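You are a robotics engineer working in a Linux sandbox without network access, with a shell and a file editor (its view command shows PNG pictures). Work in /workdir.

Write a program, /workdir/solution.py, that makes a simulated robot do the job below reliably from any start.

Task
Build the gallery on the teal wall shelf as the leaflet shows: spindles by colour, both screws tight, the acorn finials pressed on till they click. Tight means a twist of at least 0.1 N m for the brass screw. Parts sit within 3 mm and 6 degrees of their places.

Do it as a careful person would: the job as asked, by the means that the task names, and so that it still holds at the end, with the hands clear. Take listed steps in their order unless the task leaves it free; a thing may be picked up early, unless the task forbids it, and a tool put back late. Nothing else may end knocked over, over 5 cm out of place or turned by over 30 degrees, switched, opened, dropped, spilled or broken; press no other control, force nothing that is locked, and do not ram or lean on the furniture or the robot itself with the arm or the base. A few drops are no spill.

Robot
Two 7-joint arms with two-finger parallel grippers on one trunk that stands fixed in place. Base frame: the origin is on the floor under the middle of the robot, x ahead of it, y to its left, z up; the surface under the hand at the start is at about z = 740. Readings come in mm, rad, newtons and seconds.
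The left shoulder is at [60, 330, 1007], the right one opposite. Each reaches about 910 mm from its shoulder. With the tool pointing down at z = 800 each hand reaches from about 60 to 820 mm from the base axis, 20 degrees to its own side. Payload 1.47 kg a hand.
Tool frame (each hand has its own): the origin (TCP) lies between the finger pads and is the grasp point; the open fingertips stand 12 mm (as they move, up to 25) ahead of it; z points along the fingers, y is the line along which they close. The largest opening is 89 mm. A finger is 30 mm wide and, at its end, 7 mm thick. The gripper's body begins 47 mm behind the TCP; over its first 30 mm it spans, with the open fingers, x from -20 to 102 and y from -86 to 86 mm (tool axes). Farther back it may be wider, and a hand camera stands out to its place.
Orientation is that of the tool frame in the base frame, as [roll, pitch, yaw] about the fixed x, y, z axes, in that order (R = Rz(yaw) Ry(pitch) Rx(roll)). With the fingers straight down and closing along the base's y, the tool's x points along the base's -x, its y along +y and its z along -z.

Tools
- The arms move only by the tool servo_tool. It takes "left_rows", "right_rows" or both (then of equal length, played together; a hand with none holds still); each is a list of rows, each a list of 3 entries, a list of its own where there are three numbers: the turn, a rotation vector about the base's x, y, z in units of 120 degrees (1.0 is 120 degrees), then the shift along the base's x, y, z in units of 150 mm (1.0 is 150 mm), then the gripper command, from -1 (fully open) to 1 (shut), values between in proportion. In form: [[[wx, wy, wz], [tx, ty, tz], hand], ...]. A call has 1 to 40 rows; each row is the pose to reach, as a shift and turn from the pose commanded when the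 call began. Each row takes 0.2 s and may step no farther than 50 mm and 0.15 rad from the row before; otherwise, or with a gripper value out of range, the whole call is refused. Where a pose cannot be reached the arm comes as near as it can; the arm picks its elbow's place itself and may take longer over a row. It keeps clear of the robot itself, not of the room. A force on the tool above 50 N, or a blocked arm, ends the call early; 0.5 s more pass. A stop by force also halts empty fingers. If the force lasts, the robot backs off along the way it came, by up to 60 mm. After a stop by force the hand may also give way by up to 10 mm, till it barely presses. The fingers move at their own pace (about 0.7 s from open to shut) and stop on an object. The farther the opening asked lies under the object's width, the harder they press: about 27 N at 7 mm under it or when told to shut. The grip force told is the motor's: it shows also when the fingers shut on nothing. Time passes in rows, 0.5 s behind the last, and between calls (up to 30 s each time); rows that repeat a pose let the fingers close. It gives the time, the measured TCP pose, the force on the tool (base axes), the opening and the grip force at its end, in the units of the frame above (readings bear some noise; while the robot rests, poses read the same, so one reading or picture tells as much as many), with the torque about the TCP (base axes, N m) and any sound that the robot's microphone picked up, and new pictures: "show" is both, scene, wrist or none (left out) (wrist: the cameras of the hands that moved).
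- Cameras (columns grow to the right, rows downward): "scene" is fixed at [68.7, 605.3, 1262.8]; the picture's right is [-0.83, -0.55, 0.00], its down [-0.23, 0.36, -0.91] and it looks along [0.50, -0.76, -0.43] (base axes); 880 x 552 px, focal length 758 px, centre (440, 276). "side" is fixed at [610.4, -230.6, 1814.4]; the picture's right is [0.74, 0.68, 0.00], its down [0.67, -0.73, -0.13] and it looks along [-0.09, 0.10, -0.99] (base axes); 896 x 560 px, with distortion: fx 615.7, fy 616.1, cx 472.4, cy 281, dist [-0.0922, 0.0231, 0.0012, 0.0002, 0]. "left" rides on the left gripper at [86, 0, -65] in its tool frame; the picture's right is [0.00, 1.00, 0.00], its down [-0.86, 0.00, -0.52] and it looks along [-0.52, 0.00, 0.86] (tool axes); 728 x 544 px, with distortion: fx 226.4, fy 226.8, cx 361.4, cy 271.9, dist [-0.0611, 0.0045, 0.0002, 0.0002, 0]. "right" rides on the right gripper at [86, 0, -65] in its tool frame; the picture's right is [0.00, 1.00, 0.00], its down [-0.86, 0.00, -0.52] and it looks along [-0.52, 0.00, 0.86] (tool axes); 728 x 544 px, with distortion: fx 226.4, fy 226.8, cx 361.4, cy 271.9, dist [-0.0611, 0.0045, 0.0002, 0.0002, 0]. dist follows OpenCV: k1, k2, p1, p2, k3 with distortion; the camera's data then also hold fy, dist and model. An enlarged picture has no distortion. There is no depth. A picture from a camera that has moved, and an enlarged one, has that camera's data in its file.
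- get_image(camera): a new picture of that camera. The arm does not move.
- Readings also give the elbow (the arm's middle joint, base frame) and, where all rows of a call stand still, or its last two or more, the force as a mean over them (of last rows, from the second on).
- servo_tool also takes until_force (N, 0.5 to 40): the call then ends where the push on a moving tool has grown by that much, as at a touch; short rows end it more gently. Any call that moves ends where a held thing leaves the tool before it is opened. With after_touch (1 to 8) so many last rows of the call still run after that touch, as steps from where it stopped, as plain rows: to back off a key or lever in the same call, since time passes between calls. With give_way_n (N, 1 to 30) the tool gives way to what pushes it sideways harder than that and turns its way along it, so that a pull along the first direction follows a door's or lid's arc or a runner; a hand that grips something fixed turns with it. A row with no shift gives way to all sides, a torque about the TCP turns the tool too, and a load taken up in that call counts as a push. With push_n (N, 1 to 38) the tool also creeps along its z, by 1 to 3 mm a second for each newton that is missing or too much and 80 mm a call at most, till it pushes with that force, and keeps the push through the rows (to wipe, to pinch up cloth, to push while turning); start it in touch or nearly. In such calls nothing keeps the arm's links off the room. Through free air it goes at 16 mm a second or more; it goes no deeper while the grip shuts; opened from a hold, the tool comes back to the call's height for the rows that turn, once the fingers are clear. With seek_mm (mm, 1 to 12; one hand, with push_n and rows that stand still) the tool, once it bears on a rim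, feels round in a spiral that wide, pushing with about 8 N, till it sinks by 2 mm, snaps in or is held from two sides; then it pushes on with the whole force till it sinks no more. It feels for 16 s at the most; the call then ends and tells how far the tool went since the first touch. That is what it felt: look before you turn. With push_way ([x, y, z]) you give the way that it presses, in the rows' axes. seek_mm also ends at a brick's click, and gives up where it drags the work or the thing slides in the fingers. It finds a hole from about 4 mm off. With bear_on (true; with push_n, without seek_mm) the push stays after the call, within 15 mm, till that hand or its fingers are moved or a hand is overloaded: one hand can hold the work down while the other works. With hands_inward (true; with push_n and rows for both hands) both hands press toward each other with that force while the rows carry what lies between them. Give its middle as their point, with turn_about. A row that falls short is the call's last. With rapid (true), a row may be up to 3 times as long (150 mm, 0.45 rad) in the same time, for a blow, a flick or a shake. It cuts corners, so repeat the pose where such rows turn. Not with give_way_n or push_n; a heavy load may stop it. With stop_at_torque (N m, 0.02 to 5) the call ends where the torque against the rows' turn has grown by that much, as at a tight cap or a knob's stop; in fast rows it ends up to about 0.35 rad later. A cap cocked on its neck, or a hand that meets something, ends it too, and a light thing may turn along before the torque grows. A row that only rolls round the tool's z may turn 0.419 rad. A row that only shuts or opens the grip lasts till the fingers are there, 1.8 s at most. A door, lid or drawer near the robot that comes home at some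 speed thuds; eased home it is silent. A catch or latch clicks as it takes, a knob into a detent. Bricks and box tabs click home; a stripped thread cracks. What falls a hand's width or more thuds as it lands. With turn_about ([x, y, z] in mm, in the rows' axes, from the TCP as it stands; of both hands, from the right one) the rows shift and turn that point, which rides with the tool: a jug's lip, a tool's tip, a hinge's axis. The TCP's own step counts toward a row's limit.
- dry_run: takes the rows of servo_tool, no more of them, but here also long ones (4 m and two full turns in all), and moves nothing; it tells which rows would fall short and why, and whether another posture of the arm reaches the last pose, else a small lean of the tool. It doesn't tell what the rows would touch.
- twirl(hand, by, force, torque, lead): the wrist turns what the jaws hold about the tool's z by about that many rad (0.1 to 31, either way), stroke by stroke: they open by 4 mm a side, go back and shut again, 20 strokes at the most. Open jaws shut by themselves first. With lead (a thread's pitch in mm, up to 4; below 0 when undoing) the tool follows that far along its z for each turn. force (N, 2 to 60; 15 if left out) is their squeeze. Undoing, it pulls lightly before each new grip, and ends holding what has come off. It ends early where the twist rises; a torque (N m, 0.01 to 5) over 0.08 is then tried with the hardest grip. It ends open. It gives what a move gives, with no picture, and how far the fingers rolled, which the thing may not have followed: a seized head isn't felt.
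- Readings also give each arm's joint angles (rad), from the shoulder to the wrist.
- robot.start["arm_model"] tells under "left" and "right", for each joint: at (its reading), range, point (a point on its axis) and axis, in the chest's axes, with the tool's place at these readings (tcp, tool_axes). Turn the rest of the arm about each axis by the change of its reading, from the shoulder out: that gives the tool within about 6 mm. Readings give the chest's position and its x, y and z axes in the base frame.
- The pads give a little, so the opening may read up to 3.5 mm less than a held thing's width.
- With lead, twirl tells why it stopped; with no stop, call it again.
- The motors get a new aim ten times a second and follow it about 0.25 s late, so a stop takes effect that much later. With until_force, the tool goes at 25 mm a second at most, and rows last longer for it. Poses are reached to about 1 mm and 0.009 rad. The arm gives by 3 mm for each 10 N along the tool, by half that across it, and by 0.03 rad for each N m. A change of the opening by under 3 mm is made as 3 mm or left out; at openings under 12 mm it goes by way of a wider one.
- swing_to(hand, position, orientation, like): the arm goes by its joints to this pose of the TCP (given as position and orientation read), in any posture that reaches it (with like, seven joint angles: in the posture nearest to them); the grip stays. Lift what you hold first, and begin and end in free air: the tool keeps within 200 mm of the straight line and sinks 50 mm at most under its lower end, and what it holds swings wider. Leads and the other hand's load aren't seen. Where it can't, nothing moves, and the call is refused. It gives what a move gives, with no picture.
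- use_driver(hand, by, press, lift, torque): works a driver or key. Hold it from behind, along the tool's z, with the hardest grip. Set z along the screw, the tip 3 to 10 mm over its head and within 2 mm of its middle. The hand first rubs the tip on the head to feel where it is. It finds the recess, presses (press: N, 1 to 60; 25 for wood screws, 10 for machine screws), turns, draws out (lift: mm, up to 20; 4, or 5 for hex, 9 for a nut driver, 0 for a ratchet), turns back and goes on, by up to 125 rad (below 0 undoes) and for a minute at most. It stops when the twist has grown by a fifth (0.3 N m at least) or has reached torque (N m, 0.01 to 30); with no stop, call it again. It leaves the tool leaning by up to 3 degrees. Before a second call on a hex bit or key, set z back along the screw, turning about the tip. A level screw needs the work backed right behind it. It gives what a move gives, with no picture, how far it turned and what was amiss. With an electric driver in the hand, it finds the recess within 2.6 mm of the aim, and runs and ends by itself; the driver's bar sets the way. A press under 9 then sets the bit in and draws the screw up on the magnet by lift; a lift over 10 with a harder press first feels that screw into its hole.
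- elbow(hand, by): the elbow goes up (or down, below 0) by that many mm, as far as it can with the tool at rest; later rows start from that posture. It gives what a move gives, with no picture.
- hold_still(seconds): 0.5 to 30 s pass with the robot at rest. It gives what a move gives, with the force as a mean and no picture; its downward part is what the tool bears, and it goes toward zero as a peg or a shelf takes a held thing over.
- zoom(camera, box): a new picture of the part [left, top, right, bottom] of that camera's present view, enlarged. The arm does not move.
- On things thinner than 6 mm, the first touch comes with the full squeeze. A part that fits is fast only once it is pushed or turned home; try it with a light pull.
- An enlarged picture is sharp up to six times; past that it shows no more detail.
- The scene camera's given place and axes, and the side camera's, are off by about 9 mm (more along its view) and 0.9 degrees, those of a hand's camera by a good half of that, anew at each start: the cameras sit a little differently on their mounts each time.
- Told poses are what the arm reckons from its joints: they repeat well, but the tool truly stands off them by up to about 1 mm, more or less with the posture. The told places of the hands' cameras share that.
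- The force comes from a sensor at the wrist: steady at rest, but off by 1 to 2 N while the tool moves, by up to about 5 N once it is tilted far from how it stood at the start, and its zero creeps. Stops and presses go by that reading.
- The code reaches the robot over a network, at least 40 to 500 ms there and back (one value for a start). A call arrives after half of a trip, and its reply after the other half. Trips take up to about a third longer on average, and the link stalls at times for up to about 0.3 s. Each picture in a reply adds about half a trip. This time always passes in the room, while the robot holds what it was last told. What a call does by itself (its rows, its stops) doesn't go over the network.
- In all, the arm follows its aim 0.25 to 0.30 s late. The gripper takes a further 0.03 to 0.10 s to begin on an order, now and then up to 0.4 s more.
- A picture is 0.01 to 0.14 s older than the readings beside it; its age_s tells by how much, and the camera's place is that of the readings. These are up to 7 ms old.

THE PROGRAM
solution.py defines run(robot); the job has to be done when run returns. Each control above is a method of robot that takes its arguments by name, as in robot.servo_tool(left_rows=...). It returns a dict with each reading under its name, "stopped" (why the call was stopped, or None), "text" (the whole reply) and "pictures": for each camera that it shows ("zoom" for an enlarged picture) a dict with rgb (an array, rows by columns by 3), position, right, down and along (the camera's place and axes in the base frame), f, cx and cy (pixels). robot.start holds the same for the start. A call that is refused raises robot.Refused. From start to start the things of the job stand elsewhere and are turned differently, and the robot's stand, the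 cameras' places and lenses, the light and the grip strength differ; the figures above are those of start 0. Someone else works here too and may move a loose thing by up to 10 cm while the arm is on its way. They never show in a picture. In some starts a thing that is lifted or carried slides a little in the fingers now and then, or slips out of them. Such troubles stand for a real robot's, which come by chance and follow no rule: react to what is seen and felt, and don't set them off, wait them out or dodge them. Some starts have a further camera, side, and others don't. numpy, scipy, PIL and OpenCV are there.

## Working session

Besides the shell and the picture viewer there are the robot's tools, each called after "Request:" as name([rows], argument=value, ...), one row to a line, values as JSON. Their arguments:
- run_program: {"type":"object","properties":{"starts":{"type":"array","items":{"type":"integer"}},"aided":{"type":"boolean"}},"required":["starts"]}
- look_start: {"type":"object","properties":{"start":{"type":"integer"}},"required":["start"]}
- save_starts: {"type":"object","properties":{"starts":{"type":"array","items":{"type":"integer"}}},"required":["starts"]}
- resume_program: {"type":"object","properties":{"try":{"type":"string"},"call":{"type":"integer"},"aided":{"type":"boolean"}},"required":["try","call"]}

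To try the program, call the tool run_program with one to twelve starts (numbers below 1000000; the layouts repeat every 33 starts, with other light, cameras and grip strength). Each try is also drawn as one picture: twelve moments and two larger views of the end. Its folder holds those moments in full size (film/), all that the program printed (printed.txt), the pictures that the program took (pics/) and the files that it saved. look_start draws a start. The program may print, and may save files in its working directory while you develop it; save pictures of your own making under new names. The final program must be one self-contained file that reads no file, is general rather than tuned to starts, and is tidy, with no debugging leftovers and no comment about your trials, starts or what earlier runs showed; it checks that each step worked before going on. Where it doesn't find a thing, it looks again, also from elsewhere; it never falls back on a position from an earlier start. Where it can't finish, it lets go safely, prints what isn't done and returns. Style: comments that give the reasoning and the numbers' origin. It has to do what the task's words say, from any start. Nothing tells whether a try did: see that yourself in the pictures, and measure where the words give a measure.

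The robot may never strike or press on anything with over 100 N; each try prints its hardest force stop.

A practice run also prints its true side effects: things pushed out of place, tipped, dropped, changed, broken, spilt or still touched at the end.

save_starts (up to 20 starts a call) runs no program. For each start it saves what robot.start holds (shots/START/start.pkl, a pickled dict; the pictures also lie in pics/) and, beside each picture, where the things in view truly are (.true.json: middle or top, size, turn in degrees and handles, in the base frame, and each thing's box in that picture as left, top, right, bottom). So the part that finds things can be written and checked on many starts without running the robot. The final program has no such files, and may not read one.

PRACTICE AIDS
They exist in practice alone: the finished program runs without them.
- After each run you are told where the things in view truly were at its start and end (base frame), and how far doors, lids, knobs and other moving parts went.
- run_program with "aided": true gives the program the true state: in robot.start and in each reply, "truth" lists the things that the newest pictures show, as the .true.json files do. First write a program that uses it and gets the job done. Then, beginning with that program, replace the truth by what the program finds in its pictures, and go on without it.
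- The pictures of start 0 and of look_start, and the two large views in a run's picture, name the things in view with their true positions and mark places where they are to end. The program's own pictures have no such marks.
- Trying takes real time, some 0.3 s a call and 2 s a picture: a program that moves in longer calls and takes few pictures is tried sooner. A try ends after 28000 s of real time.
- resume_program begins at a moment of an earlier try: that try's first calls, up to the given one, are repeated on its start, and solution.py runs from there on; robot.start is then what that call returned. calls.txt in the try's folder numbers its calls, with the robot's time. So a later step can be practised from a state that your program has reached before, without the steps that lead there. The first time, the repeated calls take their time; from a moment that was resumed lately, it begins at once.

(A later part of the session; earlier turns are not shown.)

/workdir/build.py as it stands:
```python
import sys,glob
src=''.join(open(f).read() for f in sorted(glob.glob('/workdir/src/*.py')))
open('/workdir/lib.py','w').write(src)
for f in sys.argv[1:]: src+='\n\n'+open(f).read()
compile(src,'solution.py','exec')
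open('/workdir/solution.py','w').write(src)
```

```bash
cd /workdir && cat src/c_vision.py
```

```text
# ---------------------------------------------------------------------------------------------
# Vision: pictures, and fitting a shape's edges to them
# ---------------------------------------------------------------------------------------------

def camera_pose(picture):
    axes = np.stack([picture["right"], picture["down"], picture["along"]], 1)
    return frame(Rotation.from_matrix(axes).as_matrix(), picture["position"])


def to_lab(rgb):
    return cv2.cvtColor(rgb.astype(np.float32) / 255, cv2.COLOR_RGB2Lab)


def sample(image, pixels):
    pixels = pixels.astype(np.float32)
    return cv2.remap(image, pixels[..., 0], pixels[..., 1], cv2.INTER_LINEAR, borderMode=cv2.BORDER_REPLICATE)


class View:
    """An enlarged (so undistorted) picture of a hand camera, with the hand as it stood."""

    def __init__(self, picture, arm):
        self.rgb, self.f = picture["rgb"], picture["f"]
        self.centre = np.array([picture["cx"], picture["cy"]]) - 0.5
        self.size = np.array(self.rgb.shape[1::-1])
        self.mount = arm.mount
        self.told, self.told_tool = camera_pose(picture), arm.told_pose
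        self.opening = arm.opening
        self.lab = cv2.GaussianBlur(to_lab(self.rgb), (0, 0), 0.8)

    @property
    def pose(self):
        return shifted(self.told, self.mount.offset) @ self.mount.correction

    @property
    def tool(self):
        return shifted(self.told_tool, self.mount.offset)

    @property
    def eye(self):
        return self.pose[:3, 3]

    @property
    def hand(self):
        plates, links = finger_solids(self.opening)
        return (plates.grown(0.4) + links.grown(1) + box((-21, 28), (-54, 54), (-120, -45))).moved(self.tool)

    def project(self, points):
        local = apply(inverse(self.pose), points)
        return local[..., :2] / np.maximum(local[..., 2:], 1) * self.f + self.centre

    def shows(self, points, border=4):
        pixels = self.project(points)
        return ((pixels > border) & (pixels < self.size - 1 - border)).all(-1)

    def scale(self, point):
        """Pixels to a millimetre at that point."""
        return self.f / max((point - self.eye) @ self.pose[:3, 2], 1)

    def outline(self, shape, pose, others=Solids()):
        """The shape's edges that this picture shows: points and tangents in the base frame."""
        points, tangents = shape.edges_seen_from(apply(inverse(pose), self.eye))
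        points, tangents = apply(pose, points), tangents @ pose[:3, :3].T
        keep = self.shows(points)
        points, tangents = points[keep], tangents[keep]
        keep = ~(self.hand + others).hide(points + unit(self.eye - points), self.eye)
        return points[keep], tangents[keep]

    def match(self, points, tangents, reach):
        """Looks across each piece of edge, `reach` mm to each side, for the picture's edge.

        Gives for each piece how its image moves across the edge as the point moves (px per mm), how
        far off the picture's edge lies (px), its contrast and the piece's length (px).
        """
        pixels = self.project(points)
        along = self.project(points + tangents / 2) - self.project(points - tangents / 2)
        length, along = np.linalg.norm(along, axis=1), unit(along)
        across = along @ [[0, 1], [-1, 0]]
        slope = np.stack([((self.project(points + 0.01 * e) - pixels) * across).sum(1) * 100 for e in np.eye(3)], 1)
        span = max(2.0, reach * self.scale(points.mean(0)))
        steps = np.arange(-np.ceil(span) - 1.5, np.ceil(span) + 1.6, 0.5)
        line = pixels[:, None] + steps[:, None] * across[:, None]
        colours = sum(sample(self.lab, line + k * along[:, None]) for k in (-2, -1, 0, 1, 2)) / 5
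        # Colour counts for more than lightness, which shadows and highlights change as well.
        contrast = np.linalg.norm((colours[:, 4:] - colours[:, :-4]) * (1, 1.5, 1.5), axis=2)
        steps, rows = steps[2:-2], np.arange(len(points))
        before, here, after = contrast[:, :-2], contrast[:, 1:-1], contrast[:, 2:]
        merit = np.sqrt(here) * ((here >= before) & (here > after)) * np.exp(-(steps[1:-1] / span) ** 2)
        best = merit.argmax(1)
        before, here, after = before[rows, best], here[rows, best], after[rows, best]
        offset = steps[1:-1][best] + 0.25 * (before - after) / np.minimum(before - 2 * here + after, -1e-6)
        found = merit[rows, best] > 0
        return slope, np.where(found, offset, span), np.where(found, here, 0), length


EDGE_CONTRAST = 2.5  # Lab units over two pixels; grain and wood figure stay under it


def edge_weights(contrast, length):
    return np.clip(contrast / EDGE_CONTRAST - 0.7, 0, 1) * np.minimum(length / 4, 1)


def robust_step(jacobian, offsets, weights, tolerance, prior):
    """One Gauss-Newton step in units of the prior's spread; edges beyond the tolerance fade out."""
    step = np.zeros(len(prior))
    for _ in range(5):
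        w = weights / (1 + ((offsets - jacobian @ step) / tolerance) ** 2) ** 2
        step = np.linalg.solve(jacobian.T @ (jacobian * w[:, None]) + np.eye(len(prior)),
                               jacobian.T @ (w * offsets) - prior)
    return step


def fit(shape, guess, views, spread, reach=2.0, axes=np.eye(3), others=Solids(), pivot=None):
    """The pose near the guess at which the shape's edges meet the pictures' edges.

    `spread` says how far the guess may be off: three shifts and three turns along `axes`.
    """
    spread, state, pose = np.array(spread, float), np.zeros(6), guess
    pivot = apply(guess, shape.middle) if pivot is None else pivot
    for span in reach * np.array([1, 0.7, 0.5, 0.35, 0.25, 0.2]):
        rows = []
        for view in views:
            points, tangents = view.outline(shape, pose, others)
            if len(points) > 5:
                slope, offsets, contrast, length = view.match(points, tangents, span)
                lever = np.cross(points - pivot - axes @ (state * spread)[:3], slope)
                tolerance = np.full(len(points), max(0.8, 0.5 * span * view.scale(pivot)))
                rows.append((np.hstack([slope @ axes, lever @ axes]) * spread, offsets,
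                             edge_weights(contrast, length), tolerance))
        if not rows:
            break
        state += robust_step(*map(np.concatenate, zip(*rows)), state)
        change = state * spread
        pose = shifted(turned(guess, axes @ change[3:], pivot), axes @ change[:3])
    return pose


def agreement(shape, pose, views, others=Solids(), tolerance=0.35):
    """The share of the shape's visible edges that the pictures bear out, and those edges' length in mm."""
    good = total = 0.0
    for view in views:
        points, tangents = view.outline(shape, pose, others)
        if len(points) > 5:
            scale = view.scale(points.mean(0))
            _, offsets, contrast, length = view.match(points, tangents, 2 * tolerance)
            near = np.abs(offsets) < max(1.0, tolerance * scale)
            good += (length * near * np.clip(contrast / EDGE_CONTRAST - 0.5, 0, 1)).sum() / scale
            total += length.sum() / scale
    return good / max(total, 1e-6), total


class Plan:
    """A picture laid flat on a level plane, where moving a thing only shifts its outline."""

    def __init__(self, view, centre, half, step):
        self.view, self.centre, self.step = view, np.array(centre, float), step
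        self.count = int(half / step)
        ticks = np.arange(-self.count, self.count + 1) * step
        self.grid = self.centre + np.stack(np.meshgrid(ticks, ticks, [0.0], indexing="ij"), -1)[:, :, 0]
        blur = 0.4 * step * view.scale(self.centre)
        lab = cv2.GaussianBlur(view.lab, (0, 0), blur) if blur > 0.6 else view.lab
        self.lab = sample(lab, view.project(self.grid))
        self.strength = None

    def edge_strength(self):
        """For eight directions: how clear an edge of that direction is at or next to each cell, 0 to 1."""
        if self.strength is None:
            lab = self.lab * np.float32([1, 1.5, 1.5])
            dx, dy = cv2.Sobel(lab, -1, 0, 1) / 4, cv2.Sobel(lab, -1, 1, 0) / 4
            xx, xy, yy = (dx * dx).sum(2), (dx * dy).sum(2), (dy * dy).sum(2)
            power = [np.sqrt(np.maximum(xx * np.cos(a) ** 2 + xy * np.sin(2 * a) + yy * np.sin(a) ** 2, 0))
                     for a in np.arange(8) * np.pi / 8]
            clear = [np.maximum(power[k] - 1.5 * power[(k + 4) % 8] - 1, 0).astype(np.float32) for k in range(8)]
            self.strength = np.stack([cv2.dilate(c / (c + 5), np.ones((2, 2))) for c in clear])
        return self.strength

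    def cells(self, points):
        eye = self.view.eye
        flat = eye + (points - eye) * (self.centre[2] - eye[2]) / np.minimum(points[:, 2:] - eye[2], -1)
        return (flat - self.centre)[:, :2] / self.step + self.count

    def slide(self, shape, pose, radius, others=Solids(), pieces=80):
        """Slides the shape by up to `radius` to where its edges fit best; gives the fit and the pose."""
        points, tangents = self.view.outline(shape, pose, others)
        if len(points) < 8:
            return 0.0, pose
        ways = self.cells(points + tangents / 2) - self.cells(points - tangents / 2)
        lengths = np.cumsum(np.linalg.norm(ways, axis=1))
        chosen = np.searchsorted(lengths, (np.arange(pieces) + 0.5) / pieces * lengths[-1])
        cells = np.round(self.cells(points[chosen]) + 0.5).astype(int)
        direction = np.round(np.arctan2(ways[chosen, 1], ways[chosen, 0]) / (np.pi / 8) + 4).astype(int) % 8
        r, strength = int(radius / self.step), self.edge_strength()
        inside = ((cells >= r) & (cells <= 2 * self.count - r)).all(1)
        total = np.zeros((2 * r + 1, 2 * r + 1), np.float32)
        for k, (i, j) in zip(direction[inside], cells[inside]):
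            total += strength[k, i - r:i + r + 1, j - r:j + r + 1]
        i, j = np.unravel_index(total.argmax(), total.shape)
        eye = self.view.eye
        gain = self.step * (eye[2] - points[:, 2].mean()) / (eye[2] - self.centre[2])
        return float(total[i, j]) / pieces, shifted(pose, gain * np.array([i - r, j - r, 0]))


def blobs(mask):
    """The connected patches of a mask as arrays of cell indices, the largest first."""
    count, labels, stats, _ = cv2.connectedComponentsWithStats(mask.astype(np.uint8))
    found = []
    for k in 1 + np.argsort(-stats[1:, 4]):
        left, top, width, height, _ = stats[k]
        found.append(np.argwhere(labels[top:top + height, left:left + width] == k) + (top, left))
    return found
```

```bash
cd /workdir && cat src/d_arm.py
```

```text
# ---------------------------------------------------------------------------------------------
# The arms
# ---------------------------------------------------------------------------------------------

# The links with all joints at 0 and the joints' ranges, from robot.start["arm_model"].
UPPER_ARM, FOREARM, WRIST = np.array([[52.5, 0, 293.0], [-77.5, 0, 342.5], [-76.0, 0, 246.8]])
JOINT_LOW = np.array([-3.054, -2.024, -3.054, -0.052, -3.054, -1.658, -3.054])
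JOINT_HIGH = np.array([3.054, 2.059, 3.054, 3.159, 3.054, 3.106, 3.054])
STRETCHED = np.arctan2(52.5, 293.0) + np.arctan2(77.5, 342.5)  # the elbow joint with the arm straight
FULL_OPENING = 88.8


class Mount:
    """What calibration finds for one hand: its camera's error, and the arm's against the other arm."""

    def __init__(self):
        self.correction, self.offset = np.eye(4), np.zeros(3)


_hand_points = {}


def hand_points(opening):
    """Points all over the hand (tool frame), and the gap that each is to keep from other things.

    The finger plates must work right down on a surface, so they are modelled closely, round corners
    and all; the rest is known less well and keeps more room.
    """
    key = round(opening)
    if key not in _hand_points:
        plates, links = finger_solids(opening)
        fine = plates.skin(4.1)
        corner = np.array([FINGER_HALF_WIDTH, finger_tip(opening)]) - FINGER_CORNER
        beyond = np.stack([np.abs(fine[:, 0]), fine[:, 2]], 1) - corner
        sharp = (beyond > 0).all(1)
        fine[sharp, 0] -= 0.3 * FINGER_CORNER * np.sign(fine[sharp, 0])
        fine[sharp, 2] -= 0.3 * FINGER_CORNER
        groups = [(fine, 0.0), (links.skin(8), 2.0), (HAND_BODY.skin(14), 5.0)]
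        _hand_points[key] = (np.concatenate([g for g, _ in groups]),
                             np.concatenate([np.full(len(g), gap) for g, gap in groups]))
    return _hand_points[key]


def hand_room(pose, opening, solids):
    """How much room the hand has at this pose, beyond the gaps it should keep."""
    points, gaps = hand_points(opening)
    near = solids.near(apply(pose, (20, 0, -90)), 190)
    return float((near.distance(apply(pose, points)) - gaps).min())


class Arm:
    """One arm: its kinematics, its moves and its camera. Poses are in the frame common to both arms."""

    def __init__(self, robot, name):
        self.robot, self.name = robot, name
        self.side = 1 if name == "left" else -1
        self.shoulder = np.array(robot.start["arm_model"][name]["point"][0]) + robot.start["chest position"]
        self.mount = Mount()
        self.reading = robot.start
        self.aim = self.told_pose  # the pose last commanded, from which servo rows count
        self.grip = FULL_OPENING  # the opening last commanded
        self.load = np.zeros((0, 3))  # points of what the hand holds, in the tool frame
        self.lens = robot.start["pictures"][name]
        self.camera = inverse(self.told_pose) @ camera_pose(self.lens)

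    # ----- readings

    def value(self, what):
        return np.array(self.reading[f"{self.name}_{what}"], float)

    @property
    def told_pose(self):
        return frame(Rotation.from_euler("xyz", self.value("orientation")).as_matrix(), self.value("position"))

    @property
    def pose(self):
        return shifted(self.told_pose, self.mount.offset)

    @property
    def joints(self):
        return self.value("joint angles")

    @property
    def opening(self):
        return float(self.value("gripper_width"))

    # ----- kinematics

    def forward(self, q):
        """The tool's pose at these joint angles, and the places of elbow and wrist."""
        s = -self.side
        upper = rz(s * q[0]) @ ry(q[1]) @ rz(s * q[2])
        fore = upper @ ry(q[3])
        last = fore @ rz(s * q[4]) @ ry(q[5])
        elbow = self.shoulder + self.mount.offset + upper @ UPPER_ARM
        wrist = elbow + fore @ FOREARM
        return frame(last @ rz(s * q[6] + np.pi), wrist + last @ WRIST), elbow, wrist

    def postures(self, pose):
        """Joint angles that reach the pose, in closed form for each of many angles of the last joint."""
        s = -self.side
        q7 = np.linspace(JOINT_LOW[6], JOINT_HIGH[6], 120)
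        last = pose[:3, :3] @ rz(-np.pi - s * q7)
        reach = pose[:3, 3] - last @ WRIST - self.shoulder - self.mount.offset
        a, b = np.linalg.norm(UPPER_ARM), np.linalg.norm(FOREARM)
        bend = ((reach ** 2).sum(1) - a * a - b * b) / (2 * a * b)
        q4 = np.arccos(np.clip(bend, -1, 1)) + STRETCHED
        seen = ry(-q4) @ UPPER_ARM + FOREARM  # shoulder to wrist, in the forearm's frame
        # The forearm lies square to joint 6, at a known angle to the line from shoulder to wrist.
        hinge = last[:, :, 1]
        flat = reach - hinge * (reach * hinge).sum(1, keepdims=True)
        cos = seen[:, 2] / np.linalg.norm(flat, axis=1)
        ok = (np.abs(bend) < 1) & (np.abs(cos) < 1)
        q4, q7, last, reach, seen, hinge, flat, cos = (v[ok] for v in (q4, q7, last, reach, seen, hinge, flat, cos))
        found = []
        for swivel in (1, -1):
            z = unit(flat) * cos[:, None] + swivel * np.cross(hinge, unit(flat)) * np.sqrt(1 - cos ** 2)[:, None]
            x = (reach - seen[:, 2:] * z) / seen[:, :1]
            fore = np.stack([x, np.cross(z, x), z], -1)
            upper, wrist = fore @ ry(-q4), fore.transpose(0, 2, 1) @ last
            q5, q6 = np.arctan2(-wrist[:, 0, 1], wrist[:, 1, 1]), np.arctan2(-wrist[:, 2, 0], wrist[:, 2, 2])
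            for lean in (1, -1):
                q1 = np.arctan2(lean * upper[:, 1, 2], lean * upper[:, 0, 2])
                q2 = lean * np.arccos(np.clip(upper[:, 2, 2], -1, 1))
                q3 = np.arctan2(lean * upper[:, 2, 1], -lean * upper[:, 2, 0])
                found.append(np.stack([s * q1, q2, s * q3, q4, s * q5, q6, q7], 1))
        found = np.concatenate(found)
        return found[((found > JOINT_LOW + 0.06) & (found < JOINT_HIGH - 0.06)).all(1)]

    @staticmethod
    def strain(q):
        """How awkward postures are: elbow swung out or low, arm stretched or folded, joints near their ends."""
        q = np.atleast_2d(q)
        ends = np.maximum(0.35 - np.minimum(q - JOINT_LOW, JOINT_HIGH - q), 0).sum(1)
        return (0.6 * np.abs(q[:, 2]) + 0.25 * np.abs(q[:, 4]) + 0.5 * np.maximum(np.abs(q[:, 0]) - 1.0, 0) + 6 * ends
                + 4 * np.maximum(STRETCHED + 0.5 - q[:, 3], 0) + 3 * np.maximum(-0.5 - q[:, 5], 0))

    def posture(self, pose, near=None, pull=0.15):
        """The easiest posture for the pose and its cost; `pull` is the price of a radian away from `near`."""
        q = self.postures(pose)
        if not len(q):
            return None, np.inf
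        cost = self.strain(q)
        if near is not None:
            cost = cost + pull * np.linalg.norm(q - near, axis=1)
        return q[cost.argmin()], float(cost.min())

    def link_room(self, q, solids):
        """Room about the forearm and wrist (50 mm in radius), also from the hand's own camera."""
        pose, elbow, wrist = self.forward(q)
        share = np.linspace(0, 1, 9)[:, None]
        forearm = elbow + share * (wrist - elbow)
        points = np.vstack([forearm, wrist + share[::2] * (apply(pose, (0, 0, -230)) - wrist)])
        to_camera = np.linalg.norm(forearm - apply(pose, (94, 0, -79)), axis=1).min() - 75
        return min(float(solids.distance(points).min()) - 55, to_camera)

    # ----- moves

    def call(self, control, **arguments):
        try:
            self.reading = getattr(self.robot, control)(**arguments)
        except self.robot.Refused as refusal:
            raise Trouble(f"{control} was refused: {refusal}") from None
        return self.reading

    def servo(self, poses, **options):
        """Leads the tool through the poses, one a row; tells whether something ended the call early."""
        rows = []
        for pose in poses:
            told = shifted(pose, -self.mount.offset)
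            rows.append([(turn_between(self.aim, told) / (120 * DEG)).tolist(),
                         ((told[:3, 3] - self.aim[:3, 3]) / 150).tolist(), 1 - 2 * self.grip / FULL_OPENING])
        stopped = self.call("servo_tool", **{f"{self.name}_rows": rows}, **options)["stopped"]
        self.aim = self.told_pose if stopped or "push_n" in options else told
        return bool(stopped)

    @property
    def aimed(self):
        return shifted(self.aim, self.mount.offset)

    def line(self, goal, step=35.0, **options):
        """A straight move with `step` mm a row; tells whether it was ended early."""
        start = self.aimed
        count = np.ceil(max(np.linalg.norm(goal[:3, 3] - start[:3, 3]) / step,
                            np.linalg.norm(turn_between(start, goal)) / 0.13, 1))
        count = int(min(count, 40))
        return self.servo([blend(start, goal, (i + 1) / count) for i in range(count)], **options)

    def move(self, goal, step=35.0, **options):
        """A straight move that has to arrive."""
        stopped = self.line(goal, step, **options)
        miss = np.linalg.norm(self.pose[:3, 3] - goal[:3, 3]) + 100 * np.linalg.norm(turn_between(self.pose, goal))
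        if stopped or miss > 5:
            self.aim = self.told_pose
            raise Trouble(f"the {self.name} hand did not arrive: {self.reading['stopped'] or 'out of reach'}")

        self.grip = float(np.clip(opening, 0, FULL_OPENING))
        self.servo([self.aimed])

    def swing(self, goal, q):
        told = shifted(goal, -self.mount.offset)
        self.call("swing_to", hand=self.name, position=told[:3, 3].tolist(), like=q.tolist(),
                  orientation=Rotation.from_matrix(told[:3, :3]).as_euler("xyz").tolist())
        self.aim = told
        if self.reading["stopped"]:
            self.aim = self.told_pose
            raise Trouble(f"the {self.name} arm was stopped: {self.reading['stopped']}")

    def room(self, pose, solids):
        """The room of the hand and of its load at this pose."""
        opening = self.opening if len(self.load) else self.grip
        return min(hand_room(pose, opening, solids), float(solids.distance(apply(pose, self.load)).min(initial=1e4)))

    def line_is_clear(self, start, goal, solids, margin):
        """Whether a straight move keeps the margin, or at least the room that its tighter end has."""
        count = int(max(np.linalg.norm(goal[:3, 3] - start[:3, 3]) / 12,
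                        np.linalg.norm(turn_between(start, goal)) / 0.1)) + 2
        rooms = [self.room(blend(start, goal, share), solids) for share in np.linspace(0, 1, count)]
        return min(rooms) >= min(margin, rooms[0] - 0.5, rooms[-1] - 0.5)

    def follow(self, start, goal, q):
        """The posture in which a straight move from posture q ends, or None if the arm cannot make it."""
        count = int(max(np.linalg.norm(goal[:3, 3] - start[:3, 3]) / 40,
                        np.linalg.norm(turn_between(start, goal)) / 0.2)) + 2
        for share in np.linspace(0, 1, count)[1:]:
            options = self.postures(blend(start, goal, share))
            if not len(options):
                return None
            # With the upper arm near upright, joints 1 and 3 can stand in for each other.
            change = options - q
            size = np.abs(change[:, [1, 3, 5, 6]]).sum(1) + np.abs(change[:, 0] + change[:, 2]) + 0.3 * np.abs(change[:, 2])
            if size.min() > 1.3:
                return None
            q = options[size.argmin()]
        return q

    def raised(self, pose, q, level):
        """The pose lifted to that level, drawn in toward the shoulder as far as reach demands."""
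        if pose[2, 3] >= level:
            return pose, q
        inward = unit((self.shoulder - pose[:3, 3]) * (1, 1, 0))
        for draw in (0, 20, 45, 80):
            high = shifted(pose, (level - pose[2, 3]) * UP + draw * inward)
            q_high = self.follow(pose, high, q)
            if q_high is not None and (q_high[3] > STRETCHED + 0.25 or draw == 80):
                return high, q_high
        return None, None

    def swings(self, q_start, q_end):
        """Postures along a joint move, so close that swing_to's own limits leave each leg as it is."""
        path = np.array([self.forward(q)[0][:3, 3] for q in np.linspace(q_start, q_end, 9)])
        bulge = np.linalg.norm(path - np.linspace(path[0], path[-1], 9), axis=1).max()
        if bulge < 120 and path[:, 2].min() > min(path[0, 2], path[-1, 2]) - 30:
            return [q_end]
        middle = (q_start + q_end) / 2
        return self.swings(q_start, middle) + self.swings(middle, q_end)

    def travel(self, goal, q_goal, solids, margin=14.0):
        """Goes to a pose in free air: straight if that is short and clear, else up, by the joints, and down."""
        start, q_start = self.aimed, self.joints
        if np.linalg.norm(turn_between(start, goal)) < 0.8 and np.linalg.norm(goal[:3, 3] - start[:3, 3]) < 200:
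            q = self.follow(start, goal, q_start)
            if (q is not None and self.strain(q)[0] < self.strain(q_goal)[0] + 0.7
                    and self.line_is_clear(start, goal, solids, margin)):
                return self.move(goal)
        lowest = min(start[2, 3], goal[2, 3])
        for level in lowest + np.array([0, 25, 50, 80, 110, 150, 200, 260]):
            (up, q_up), (over, q_over) = self.raised(start, q_start, level), self.raised(goal, q_goal, level)
            if up is None or over is None:
                continue
            path = np.linspace(q_up, q_over, int(np.abs(q_over - q_up).max() / 0.05) + 3)
            if (all(self.room(self.forward(q)[0], solids) > margin and self.link_room(q, solids) > 0 for q in path)
                    and self.line_is_clear(start, up, solids, 4) and self.line_is_clear(over, goal, solids, 4)):
                if up is not start:
                    self.move(up)
                for q in self.swings(q_up, q_over):
                    self.swing(self.forward(q)[0], q)
                if over is not goal:
                    self.move(goal)
                return None
        raise Trouble(f"no free way for the {self.name} hand")

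    # ----- the camera

    def eye_pose(self, pose):
        return pose @ self.camera @ self.mount.correction

    def look(self, points):
        """An enlarged picture that takes in these points, as far as the camera's field allows."""
        local = apply(inverse(self.eye_pose(self.pose)), points)
        flat = np.clip(local[:, :2] / np.maximum(local[:, 2:], 1), -1.8, 1.8)
        square = (flat ** 2).sum(1, keepdims=True)
        k1, k2 = self.lens["dist"][:2] if self.lens.get("dist") is not None else (0, 0)
        pixels = flat * (1 + k1 * square + k2 * square ** 2) * self.lens["f"] + (self.lens["cx"], self.lens["cy"])
        size = np.array(self.lens["rgb"].shape[1::-1], float)
        low, high = np.clip(pixels.min(0), 0, size), np.clip(pixels.max(0), 0, size)
        half = size / 2 * np.clip(((high - low) / size).max(), 1 / 6, 1)  # six times is the last sharp step
        middle = np.clip((low + high) / 2, half, size - half)
        reply = self.call("zoom", camera=self.name, box=np.r_[middle - half, middle + half].tolist())
        return View(reply["pictures"]["zoom"], self)

    def look_at(self, centre, radius):
        return self.look(centre + radius * np.vstack([self.eye_pose(self.pose)[:3, :2].T * s for s in (1, -1)]))

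    def lookout(self, eye, target, solids, yaws=np.arange(24) * 15 * DEG, margin=15.0):
        """The easiest pose, and posture, that has the camera at `eye` and the target clear of the fingers."""
        options = []
        for yaw, off_axis in itertools.product(yaws, (12 * DEG, 0.0, 24 * DEG)):
            # The fingers come into the picture 10 degrees below its middle, so the target goes above that.
            along = unit(target - eye)
            right = unit(np.cross(along, -(rz(yaw) @ EX)) * -1)
            camera = frame(np.stack([right, np.cross(along, right), along], 1) @ turn(-off_axis * EX), eye)
            pose = camera @ inverse(self.camera @ self.mount.correction)
            q, cost = self.posture(pose, self.joints, pull=0.35)
            if q is not None:
                options.append((cost + 2 * abs(off_axis - 12 * DEG), pose, q))
        for _, pose, q in sorted(options, key=lambda option: option[0]):
            if self.room(pose, solids) > margin and self.link_room(q, solids) > 0:
                return pose, q
        return None, None

    def look_from_above(self, target, height, solids, **options):
        """Brings the camera over the target, or as nearly so as the arm can."""
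        inward = unit((self.shoulder - target) * (1, 1, 0))
        for lean, rise in itertools.product((0, 0.15, 0.3, 0.5), (1, 1.3)):
            pose, q = self.lookout(target + rise * height * (UP + lean * inward), target, solids, **options)
            if pose is not None:
                return self.travel(pose, q, solids)
        raise Trouble(f"the {self.name} camera cannot get over that place")

    def park(self, solids):
        """Out to its own side, clear of the other arm and of the work."""
        pose = frame(tool_axes(self.side * 60 * DEG), self.shoulder + (230, self.side * 290, 20))
        if np.linalg.norm(self.pose[:3, 3] - pose[:3, 3]) > 30:
            self.travel(pose, self.posture(pose)[0], solids)
```

```bash
cd /workdir && cat src/e_calib.py dev/hooks.py dev/survey.py dev/ld.py
```

```text
# ---------------------------------------------------------------------------------------------
# Finding the shelf and calibrating on it
# ---------------------------------------------------------------------------------------------

TABLE_GUESS = 740.0  # the height given for the work surface, used until the shelf has been touched
BOARD_THICKNESS = 9.0


def unknown_ground(top=TABLE_GUESS + 120):
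    """Stands in for the table and all that is on it while nothing has been seen yet."""
    return box((250, 1500), (-1500, 1500), (top - 200, top))


def is_teal(lab):
    return (lab[..., 1] < -12) & (lab[..., 2] < 8) & (lab[..., 2] > 1.6 * lab[..., 1])


def find_shelf(view):
    """A first pose of the shelf: the largest teal patch, then the best place for its edges there."""
    height = TABLE_GUESS + BOARD_THICKNESS + SHELF_HEIGHT
    plan = Plan(view, (view.eye[0] + 100, view.eye[1], height), 500, 4)
    patches = blobs(is_teal(plan.lab) & view.shows(plan.grid))
    if not patches or len(patches[0]) * plan.step ** 2 < 15000:  # its top face is 35000 square mm
        return None
    (x, y), (a, b), angle = cv2.minAreaRect(plan.grid[tuple(patches[0].T)][:, :2].astype(np.float32))
    plan = Plan(view, (x, y, height), 290, 1.5)
    guesses = [frame(rz(angle * DEG + (a > b) * np.pi / 2 + flip + twist), (x, y, height)) @ frame(origin=(-32, 0, 0))
               for flip in (0, np.pi) for twist in np.arange(-6, 6.1, 1) * DEG]
    score, pose = max((plan.slide(SHELF, guess, 60, pieces=200) for guess in guesses), key=lambda found: found[0])
    return pose if score > 0.25 else None


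def leaning_pose(arm, tip, back, solids):
    """The most upright pose, and its posture, whose z axis points at `tip` from `back` mm away."""
    yaw = azimuth(tip - arm.shoulder)
    for tilt in np.arange(0, 41, 5) * DEG:
        axes = tool_axes(yaw, tilt)
        pose = frame(axes, tip - back * axes[:, 2])
        q, _ = arm.posture(pose)
        if q is not None and q[3] > STRETCHED + 0.3 and arm.link_room(q, solids) > 0:
            return pose, q
    raise Trouble(f"the shelf is out of the {arm.name} hand's reach")


def fingertip_height(pose, opening):
    """The height of the fingers' lowest point."""
    sideways = (FINGER_HALF_WIDTH - FINGER_CORNER) * abs(pose[2, 0]) + (opening / 2 + 7) * abs(pose[2, 1])
    return pose[2, 3] + (finger_tip(opening) - FINGER_CORNER) * pose[2, 2] - FINGER_CORNER - sideways


def solve_mount(views, shelf):
    """Fits the camera's correction and the shelf's place to views that differ by a roll of the hand.

    The shelf's height stays as it is given, which settles the camera's place along the tool.
    """
    mount = views[0].mount
    spread = np.array([6, 6, 6, 0.015, 0.015, 0.015, 20, 20, 0.05])
    start, state, pivot = shelf, np.zeros(9), shelf[:3, 3]
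    mount.correction = np.eye(4)

    def advance(rows):
        nonlocal state, shelf
        state = state + robust_step(*map(np.concatenate, zip(*rows)), state)
        x = state * spread
        mount.correction = frame(turn(x[3:6]), x[:3])
        shelf = shifted(turned(start, x[8] * UP, pivot), np.r_[x[6:8], 0])

    def jacobian(view, points, slope):
        axes = view.pose[:3, :3]
        return spread * np.hstack([-slope @ axes, -np.cross(points - view.eye, slope) @ axes, slope[:, :2],
                                   np.cross(points - shelf[:3, 3], slope)[:, 2:]])

    # Each view is first fitted on its own, which tells where its edges are to within a pixel or so.
    seen = []
    for view in views:
        plan = Plan(view, pivot, 270, 1.2)
        guesses = [turned(shelf, twist * UP, pivot) @ frame(origin=(0, 0, lift))
                   for twist in np.arange(-3, 3.1, 1) * DEG for lift in (-7, 0, 7)]
        _, pose = max((plan.slide(SHELF, guess, 35, pieces=200) for guess in guesses), key=lambda found: found[0])
        for reach in (4, 2):
            pose = fit(SHELF, pose, [view], (10, 10, 10, 0.03, 0.03, 0.03), reach)
        if agreement(SHELF, pose, [view])[0] > 0.6:
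            points = view.outline(SHELF, pose)[0][::5]
            seen.append((view, apply(inverse(pose), points), view.project(points)))
    if len(seen) < 3:
        raise Trouble("the shelf was not seen well enough to calibrate on it")
    for tolerance in (200, 30, 5):
        rows = []
        for (view, local, pixels), axis in itertools.product(seen, (0, 1)):
            points = apply(shelf, local)
            now = view.project(points)[:, axis]
            slope = np.stack([(view.project(points + 0.01 * e)[:, axis] - now) * 100 for e in np.eye(3)], 1)
            rows.append((jacobian(view, points, slope), pixels[:, axis] - now, np.ones(len(now)),
                         np.full(len(now), tolerance)))
        advance(rows)
    for reach in (1.5, 1, 0.7, 0.7):
        rows = []
        for view, _, _ in seen:
            points, tangents = view.outline(SHELF, shelf)
            slope, offsets, contrast, length = view.match(points, tangents, reach)
            rows.append((jacobian(view, points, slope), offsets, edge_weights(contrast, length), np.ones(len(points))))
        advance(rows)
    if agreement(SHELF, shelf, [view for view, _, _ in seen], tolerance=0.6)[0] < 0.6:
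        raise Trouble("the calibration does not fit its own pictures")
    return shelf


def calibrate(arm, shelf):
    """Calibrates a hand's camera on the shelf and gives the shelf's pose as this arm reckons it.

    Rolling the last joint alone swings the camera round the tool's axis and leaves the rest of the
    arm, and so its error, as it is. A touch with the fingertips adds the height.
    """
    ground = unknown_ground(shelf[2, 3] + 75)
    nearer_end = np.sign((arm.shoulder - shelf[:3, 3]) @ shelf[:3, 1])
    _, q = leaning_pose(arm, apply(shelf, (10, 66 * nearer_end, 0)), 150, ground)
    rolls, views = [-2.3, -0.77, 0.77, 2.3], []
    for roll in rolls[::1 if arm.joints[6] < 0 else -1]:
        q = np.r_[q[:6], roll]
        pose = arm.forward(q)[0]
        arm.swing(pose, q) if views else arm.travel(pose, q, ground, margin=5)
        views.append(arm.look(apply(shelf, SHELF.points * (1.3, 1.15, 1))))
    shelf = solve_mount(views, shelf)

    # Between the holes and the backboard the top face is flat, and no loose part can stand there.
    arm.set_grip(20)
    pose, q = leaning_pose(arm, apply(shelf, (28, 66 * nearer_end, 0)), 25, Solids())
    pose = shifted(pose, (shelf[2, 3] - fingertip_height(pose, 20)) * UP)
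    high, q = arm.raised(pose, q, pose[2, 3] + 110)
    arm.travel(high, q, ground, margin=5)
    arm.move(shifted(pose, 14 * UP))
    if not arm.line(shifted(pose, -14 * UP), 3, until_force=3):
        raise Trouble("the fingertips did not find the shelf's top")
    shelf = shifted(shelf, (fingertip_height(arm.pose, arm.opening) - shelf[2, 3]) * UP)
    arm.grip = FULL_OPENING
    arm.move(high)
    return solve_mount(views, shelf)
import pickle as _pk, time as _time
_LOG=open('log.txt','w',buffering=1);_N=[0];_CALLS=[0];_ROBOT=[None];_T=[0.];_TRUTH=[None]
np.set_printoptions(precision=2,suppress=True,linewidth=200)
def log(*a): print(f'[{_CALLS[0]:3d} {_T[0]:6.1f}]',*a,file=_LOG)
_vi=View.__init__
def _view_init(self,picture,arm):
    _vi(self,picture,arm);self.n=_N[0];_N[0]+=1
    pic={k:v for k,v in picture.items() if k!='rgb'}
    _pk.dump(dict(jpg=cv2.imencode('.webp',picture['rgb'],[cv2.IMWRITE_WEBP_QUALITY,101])[1],pic=pic,name=arm.name,tool=arm.told_pose,opening=arm.opening,correction=arm.mount.correction,offset=arm.mount.offset,truth=arm.reading.get('truth'),call=_CALLS[0]),open(f'v{self.n:03d}.pkl','wb'))
    log('view',self.n,arm.name,'f',round(self.f))
View.__init__=_view_init
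_call=Arm.call
def _logged_call(self,control,**a):
    _CALLS[0]+=1;c0=_time.process_time()
    try: r=_call(self,control,**a)
    except Trouble as e:
        log('  REFUSED',control,e);raise
    _T[0]=r['t'];_TRUTH[0]=r.get('truth',_TRUTH[0])
    if control!='zoom':
        R=self.told_pose
        rows=a.get(self.name+'_rows')
        extra=[l for l in r['text'].split('\n') if not l.startswith(('t:','left_','right_','chest','left joints','right joints','stopped'))]
        log('  ',self.name[0],control,len(rows) if rows else '',{k:v for k,v in a.items() if k not in('hand','position','orientation','like','left_rows','right_rows')} or '','p',self.pose[:3,3].round(1),'yaw %.0f tilt %.0f'%(azimuth(np.cross(R[:3,1],-UP))/DEG,np.arctan2(R[2,0],-R[2,2])/DEG),'w',self.opening,self.value('grasp_force'),'F',self.value('wrist_force'),'T',self.value('ft_torque'),'q',self.joints,(r['stopped'] or '')[:90],extra or '')
    return r
Arm.call=_logged_call
def run(robot):
    arms=[Arm(robot,n) for n in('left','right')];left,right=arms
    ground=unknown_ground()
    left.park(ground)
    right.look_from_above(np.array([520,-80,770.]),370,ground,yaws=np.array([-20,0,20,160,180,200])*DEG)
    view=right.look_at(np.array([560,-80,770.]),420)
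    shelf=find_shelf(view);log('shelf',shelf[:3,3],azimuth(shelf[:3,0]))
    tiles=lambda ys:[(x,y) for i,y in enumerate(ys) for x in ((-110,90) if i%2==0 else (90,-110))]
    for arm,ys in((right,(-70,-340)),(left,(70,340))):
        shelf=calibrate(arm,shelf);log('CAL',arm.name,shelf[:3,3],azimuth(shelf[:3,0]),arm.mount.correction[:3,3],turn_between(np.eye(4),arm.mount.correction)*1e3)
        for x,y in tiles(ys):
            c=apply(shelf,(x,y,-20));arm.look_from_above(c,340,ground,yaws=np.array([-20,0,20,160,180,200])*DEG);arm.look_at(c,175)
        _pk.dump(shelf,open(f'shelf_{arm.name}.pkl','wb'))
        arm.park(ground)
import pickle,glob,types,cv2,numpy as np
import lib
from lib import *
np.set_printoptions(precision=2,suppress=True,linewidth=200)
def load(run,n):
    d=pickle.load(open(f'/workdir/runs/{run}/v{n:03d}.pkl','rb'))
    m=Mount();m.correction,m.offset=d['correction'],d['offset']
    arm=types.SimpleNamespace(mount=m,told_pose=d['tool'],opening=d['opening'])
    v=View(dict(d['pic'],rgb=cv2.imdecode(d['jpg'],1)),arm);v.truth=d['truth'];v.name=d['name'];v.n=n
    return v
def draw(v,items,im=None):
    im=v.rgb.copy() if im is None else im
    for it in items:
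        shape,pose=it[:2];col=it[2] if len(it)>2 else (255,0,0)
        P,T=v.outline(shape,pose)
        for a,b in zip(v.project(P-T*.3),v.project(P+T*.3)): cv2.line(im,tuple((a*16).astype(int).tolist()),tuple((b*16).astype(int).tolist()),col,1,cv2.LINE_AA,4)
    return im
```

```bash
cd /workdir && python3 build.py dev/hooks.py dev/survey.py && echo ok
```

```text
ok
```

Request:
run_program(starts=[0,1], aided=true)

```text
start 0: the program crashed; ended at 6 s after 3 calls; force stops 0; side effects: none; picture: runs/007_start0/film.png
truly, at the start (base frame, mm): china ferrule middle [351.0, -122.0, 747.0], turned 119.0 degrees; blue spindle middle [465.0, 167.0, 796.0], turned -90.0 degrees; china ferrule middle [458.0, -439.0, 756.0], turned -36.0 degrees; orange spindle middle [535.0, 197.0, 796.0], turned -90.0 degrees; china ferrule middle [513.0, -405.0, 756.0], turned -167.0 degrees; yellow spindle middle [465.0, 222.0, 796.0], turned -90.0 degrees; china ferrule middle [380.0, -465.0, 756.0], turned 88.0 degrees; orange spindle middle [465.0, 112.0, 796.0], turned -90.0 degrees; china ferrule middle [360.0, -224.0, 752.0], turned -40.0 degrees; blue spindle middle [535.0, 142.0, 796.0], turned -90.0 degrees; oak gallery rail middle [440.0, -183.0, 757.0], turned 78.0 degrees; square post middle [539.0, 256.0, 791.0], turned -53.0 degrees; square post middle [688.0, 76.0, 791.0], turned 80.0 degrees; brass screw middle [609.0, -340.0, 753.0], turned -83.0 degrees; acorn finial middle [532.0, -553.0, 750.0], turned -176.0 degrees; brass screw middle [518.0, -449.0, 753.0], turned -68.0 degrees
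truly, at the end (base frame, mm): china ferrule middle [351.0, -122.0, 747.0], turned 119.0 degrees; blue spindle middle [465.0, 167.0, 796.0], turned -90.0 degrees; china ferrule middle [458.0, -439.0, 756.0], turned -36.0 degrees; orange spindle middle [535.0, 197.0, 796.0], turned -90.0 degrees; china ferrule middle [513.0, -405.0, 756.0], turned -167.0 degrees; yellow spindle middle [465.0, 222.0, 796.0], turned -90.0 degrees; china ferrule middle [380.0, -465.0, 756.0], turned 88.0 degrees; orange spindle middle [465.0, 112.0, 796.0], turned -90.0 degrees; china ferrule middle [360.0, -224.0, 752.0], turned -40.0 degrees; blue spindle middle [535.0, 142.0, 796.0], turned -90.0 degrees; oak gallery rail middle [440.0, -183.0, 757.0], turned 78.0 degrees; square post middle [539.0, 256.0, 791.0], turned -53.0 degrees; square post middle [688.0, 76.0, 791.0], turned 80.0 degrees; brass screw middle [609.0, -340.0, 753.0], turned -83.0 degrees; acorn finial middle [532.0, -553.0, 750.0], turned -176.0 degrees; brass screw middle [518.0, -449.0, 753.0], turned -68.0 degrees
Traceback (most recent call last):
  File "solution.py", line 1029, in run
    view=right.look_at(np.array([560,-80,770.]),420)
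  File "solution.py", line 823, in look_at
    return self.look(centre + radius * np.vstack([self.eye_pose(self.pose)[:3, :2].T * s for s in (1, -1)]))
           ~~~~~~~~~^^^^^^^^^^^^^^^^^^^^^^^^^^^^^^^^^^^^^^^^^^^^^^^^^^^^^^^^^^^^^^^^^^^^^^^^^^^^^^^^^^^^^^^^
  File "solution.py", line 819, in look
    reply = self.call("zoom", camera=self.name, box=np.r_[middle - half, middle + half].tolist())
  File "solution.py", line 1014, in _logged_call
    _T[0]=r['t'];_TRUTH[0]=r.get('truth',_TRUTH[0])
          ~^^^^^
KeyError: 't'

start 1: the program crashed; ended at 6 s after 3 calls; force stops 0; side effects: none; picture: runs/007_start1/film.png
truly, at the start (base frame, mm): china ferrule middle [575.0, -248.0, 756.0], turned 139.0 degrees; blue spindle middle [615.0, 317.0, 796.0], turned -90.0 degrees; china ferrule middle [847.0, -62.0, 756.0], turned -176.0 degrees; orange spindle middle [685.0, 347.0, 796.0], turned -90.0 degrees; china ferrule middle [596.0, -304.0, 756.0], turned -143.0 degrees; yellow spindle middle [615.0, 372.0, 796.0], turned -90.0 degrees; china ferrule middle [539.0, -44.0, 756.0], turned 21.0 degrees; orange spindle middle [615.0, 262.0, 796.0], turned -90.0 degrees; china ferrule middle [711.0, -374.0, 756.0], turned 144.0 degrees; blue spindle middle [685.0, 292.0, 796.0], turned -90.0 degrees; oak gallery rail middle [595.0, 22.0, 757.0], turned -90.0 degrees; square post middle [633.0, 92.0, 791.0], turned -108.0 degrees; square post middle [728.0, 354.0, 791.0], turned 164.0 degrees; brass screw middle [647.0, -207.0, 753.0], turned 43.0 degrees; acorn finial middle [659.0, -360.0, 759.0], turned -113.0 degrees; brass screw middle [666.0, -250.0, 753.0], turned -61.0 degrees
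truly, at the end (base frame, mm): china ferrule middle [575.0, -248.0, 756.0], turned 139.0 degrees; blue spindle middle [615.0, 317.0, 796.0], turned -90.0 degrees; china ferrule middle [847.0, -62.0, 756.0], turned -176.0 degrees; orange spindle middle [685.0, 347.0, 796.0], turned -90.0 degrees; china ferrule middle [596.0, -304.0, 756.0], turned -143.0 degrees; yellow spindle middle [615.0, 372.0, 796.0], turned -90.0 degrees; china ferrule middle [539.0, -44.0, 756.0], turned 21.0 degrees; orange spindle middle [615.0, 262.0, 796.0], turned -90.0 degrees; china ferrule middle [711.0, -374.0, 756.0], turned 144.0 degrees; blue spindle middle [685.0, 292.0, 796.0], turned -90.0 degrees; oak gallery rail middle [595.0, 22.0, 757.0], turned -90.0 degrees; square post middle [633.0, 92.0, 791.0], turned -108.0 degrees; square post middle [728.0, 354.0, 791.0], turned 164.0 degrees; brass screw middle [647.0, -207.0, 753.0], turned 43.0 degrees; acorn finial middle [659.0, -360.0, 759.0], turned -113.0 degrees; brass screw middle [666.0, -250.0, 753.0], turned -61.0 degrees
Traceback (most recent call last):
  File "solution.py", line 1029, in run
    view=right.look_at(np.array([560,-80,770.]),420)
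  File "solution.py", line 823, in look_at
    return self.look(centre + radius * np.vstack([self.eye_pose(self.pose)[:3, :2].T * s for s in (1, -1)]))
           ~~~~~~~~~^^^^^^^^^^^^^^^^^^^^^^^^^^^^^^^^^^^^^^^^^^^^^^^^^^^^^^^^^^^^^^^^^^^^^^^^^^^^^^^^^^^^^^^^
  File "solution.py", line 819, in look
    reply = self.call("zoom", camera=self.name, box=np.r_[middle - half, middle + half].tolist())
  File "solution.py", line 1014, in _logged_call
    _T[0]=r['t'];_TRUTH[0]=r.get('truth',_TRUTH[0])
          ~^^^^^
KeyError: 't'
```

```bash
cd /workdir && python3 - <<'E'
import re
s=open('src/d_arm.py').read()
s=s.replace("self.reading = getattr(self.robot, control)(**arguments)","self.reading = {**self.reading, **getattr(self.robot, control)(**arguments)}")
open('src/d_arm.py','w').write(s)
E
cat runs/007_start0/log.txt; python3 build.py dev/hooks.py dev/survey.py
```

```text
[  1    3.8]    l swing_to   p [ 289.6  620.3 1027. ] yaw 60 tilt 0 w 88.8 0.2 F [-0.3  0.   0.1] T [ 0.01 -0.03  0.  ] q [-0.93 -0.37  0.02  2.23  0.01  1.27  0.14]  
[  2    6.1]    r swing_to   p [ 577.8 -100.5 1049.4] yaw 160 tilt 19 w 88.8 0.0 F [-0.3 -0.2  0.2] T [ 0.02 -0.07 -0.01] q [ 0.33  0.61 -0.01  0.93  0.22  1.85 -2.44]  
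```

Request:
run_program(starts=[1], aided=true)

```text
start 1: the program ran to its end; ended at 87 s after 48 calls; force stops 0; side effects: none; picture: runs/008_start1/film.png
truly, at the start (base frame, mm): china ferrule middle [575.0, -248.0, 756.0], turned 139.0 degrees; blue spindle middle [615.0, 317.0, 796.0], turned -90.0 degrees; china ferrule middle [847.0, -62.0, 756.0], turned -176.0 degrees; orange spindle middle [685.0, 347.0, 796.0], turned -90.0 degrees; china ferrule middle [596.0, -304.0, 756.0], turned -143.0 degrees; yellow spindle middle [615.0, 372.0, 796.0], turned -90.0 degrees; china ferrule middle [539.0, -44.0, 756.0], turned 21.0 degrees; orange spindle middle [615.0, 262.0, 796.0], turned -90.0 degrees; china ferrule middle [711.0, -374.0, 756.0], turned 144.0 degrees; blue spindle middle [685.0, 292.0, 796.0], turned -90.0 degrees; oak gallery rail middle [595.0, 22.0, 757.0], turned -90.0 degrees; square post middle [633.0, 92.0, 791.0], turned -108.0 degrees; square post middle [728.0, 354.0, 791.0], turned 164.0 degrees; brass screw middle [647.0, -207.0, 753.0], turned 43.0 degrees; acorn finial middle [659.0, -360.0, 759.0], turned -113.0 degrees; brass screw middle [666.0, -250.0, 753.0], turned -61.0 degrees
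truly, at the end (base frame, mm): china ferrule middle [575.0, -248.0, 756.0], turned 139.0 degrees; blue spindle middle [615.0, 317.0, 796.0], turned -90.0 degrees; china ferrule middle [847.0, -62.0, 756.0], turned -176.0 degrees; orange spindle middle [685.0, 347.0, 796.0], turned -90.0 degrees; china ferrule middle [596.0, -304.0, 756.0], turned -143.0 degrees; yellow spindle middle [615.0, 372.0, 796.0], turned -90.0 degrees; china ferrule middle [539.0, -44.0, 756.0], turned 21.0 degrees; orange spindle middle [615.0, 262.0, 796.0], turned -90.0 degrees; china ferrule middle [711.0, -374.0, 756.0], turned 144.0 degrees; blue spindle middle [685.0, 292.0, 796.0], turned -90.0 degrees; oak gallery rail middle [595.0, 22.0, 757.0], turned -90.0 degrees; square post middle [633.0, 92.0, 791.0], turned -108.0 degrees; square post middle [728.0, 354.0, 791.0], turned 164.0 degrees; brass screw middle [647.0, -207.0, 753.0], turned 43.0 degrees; acorn finial middle [659.0, -360.0, 759.0], turned -113.0 degrees; brass screw middle [666.0, -250.0, 753.0], turned -61.0 degrees
```

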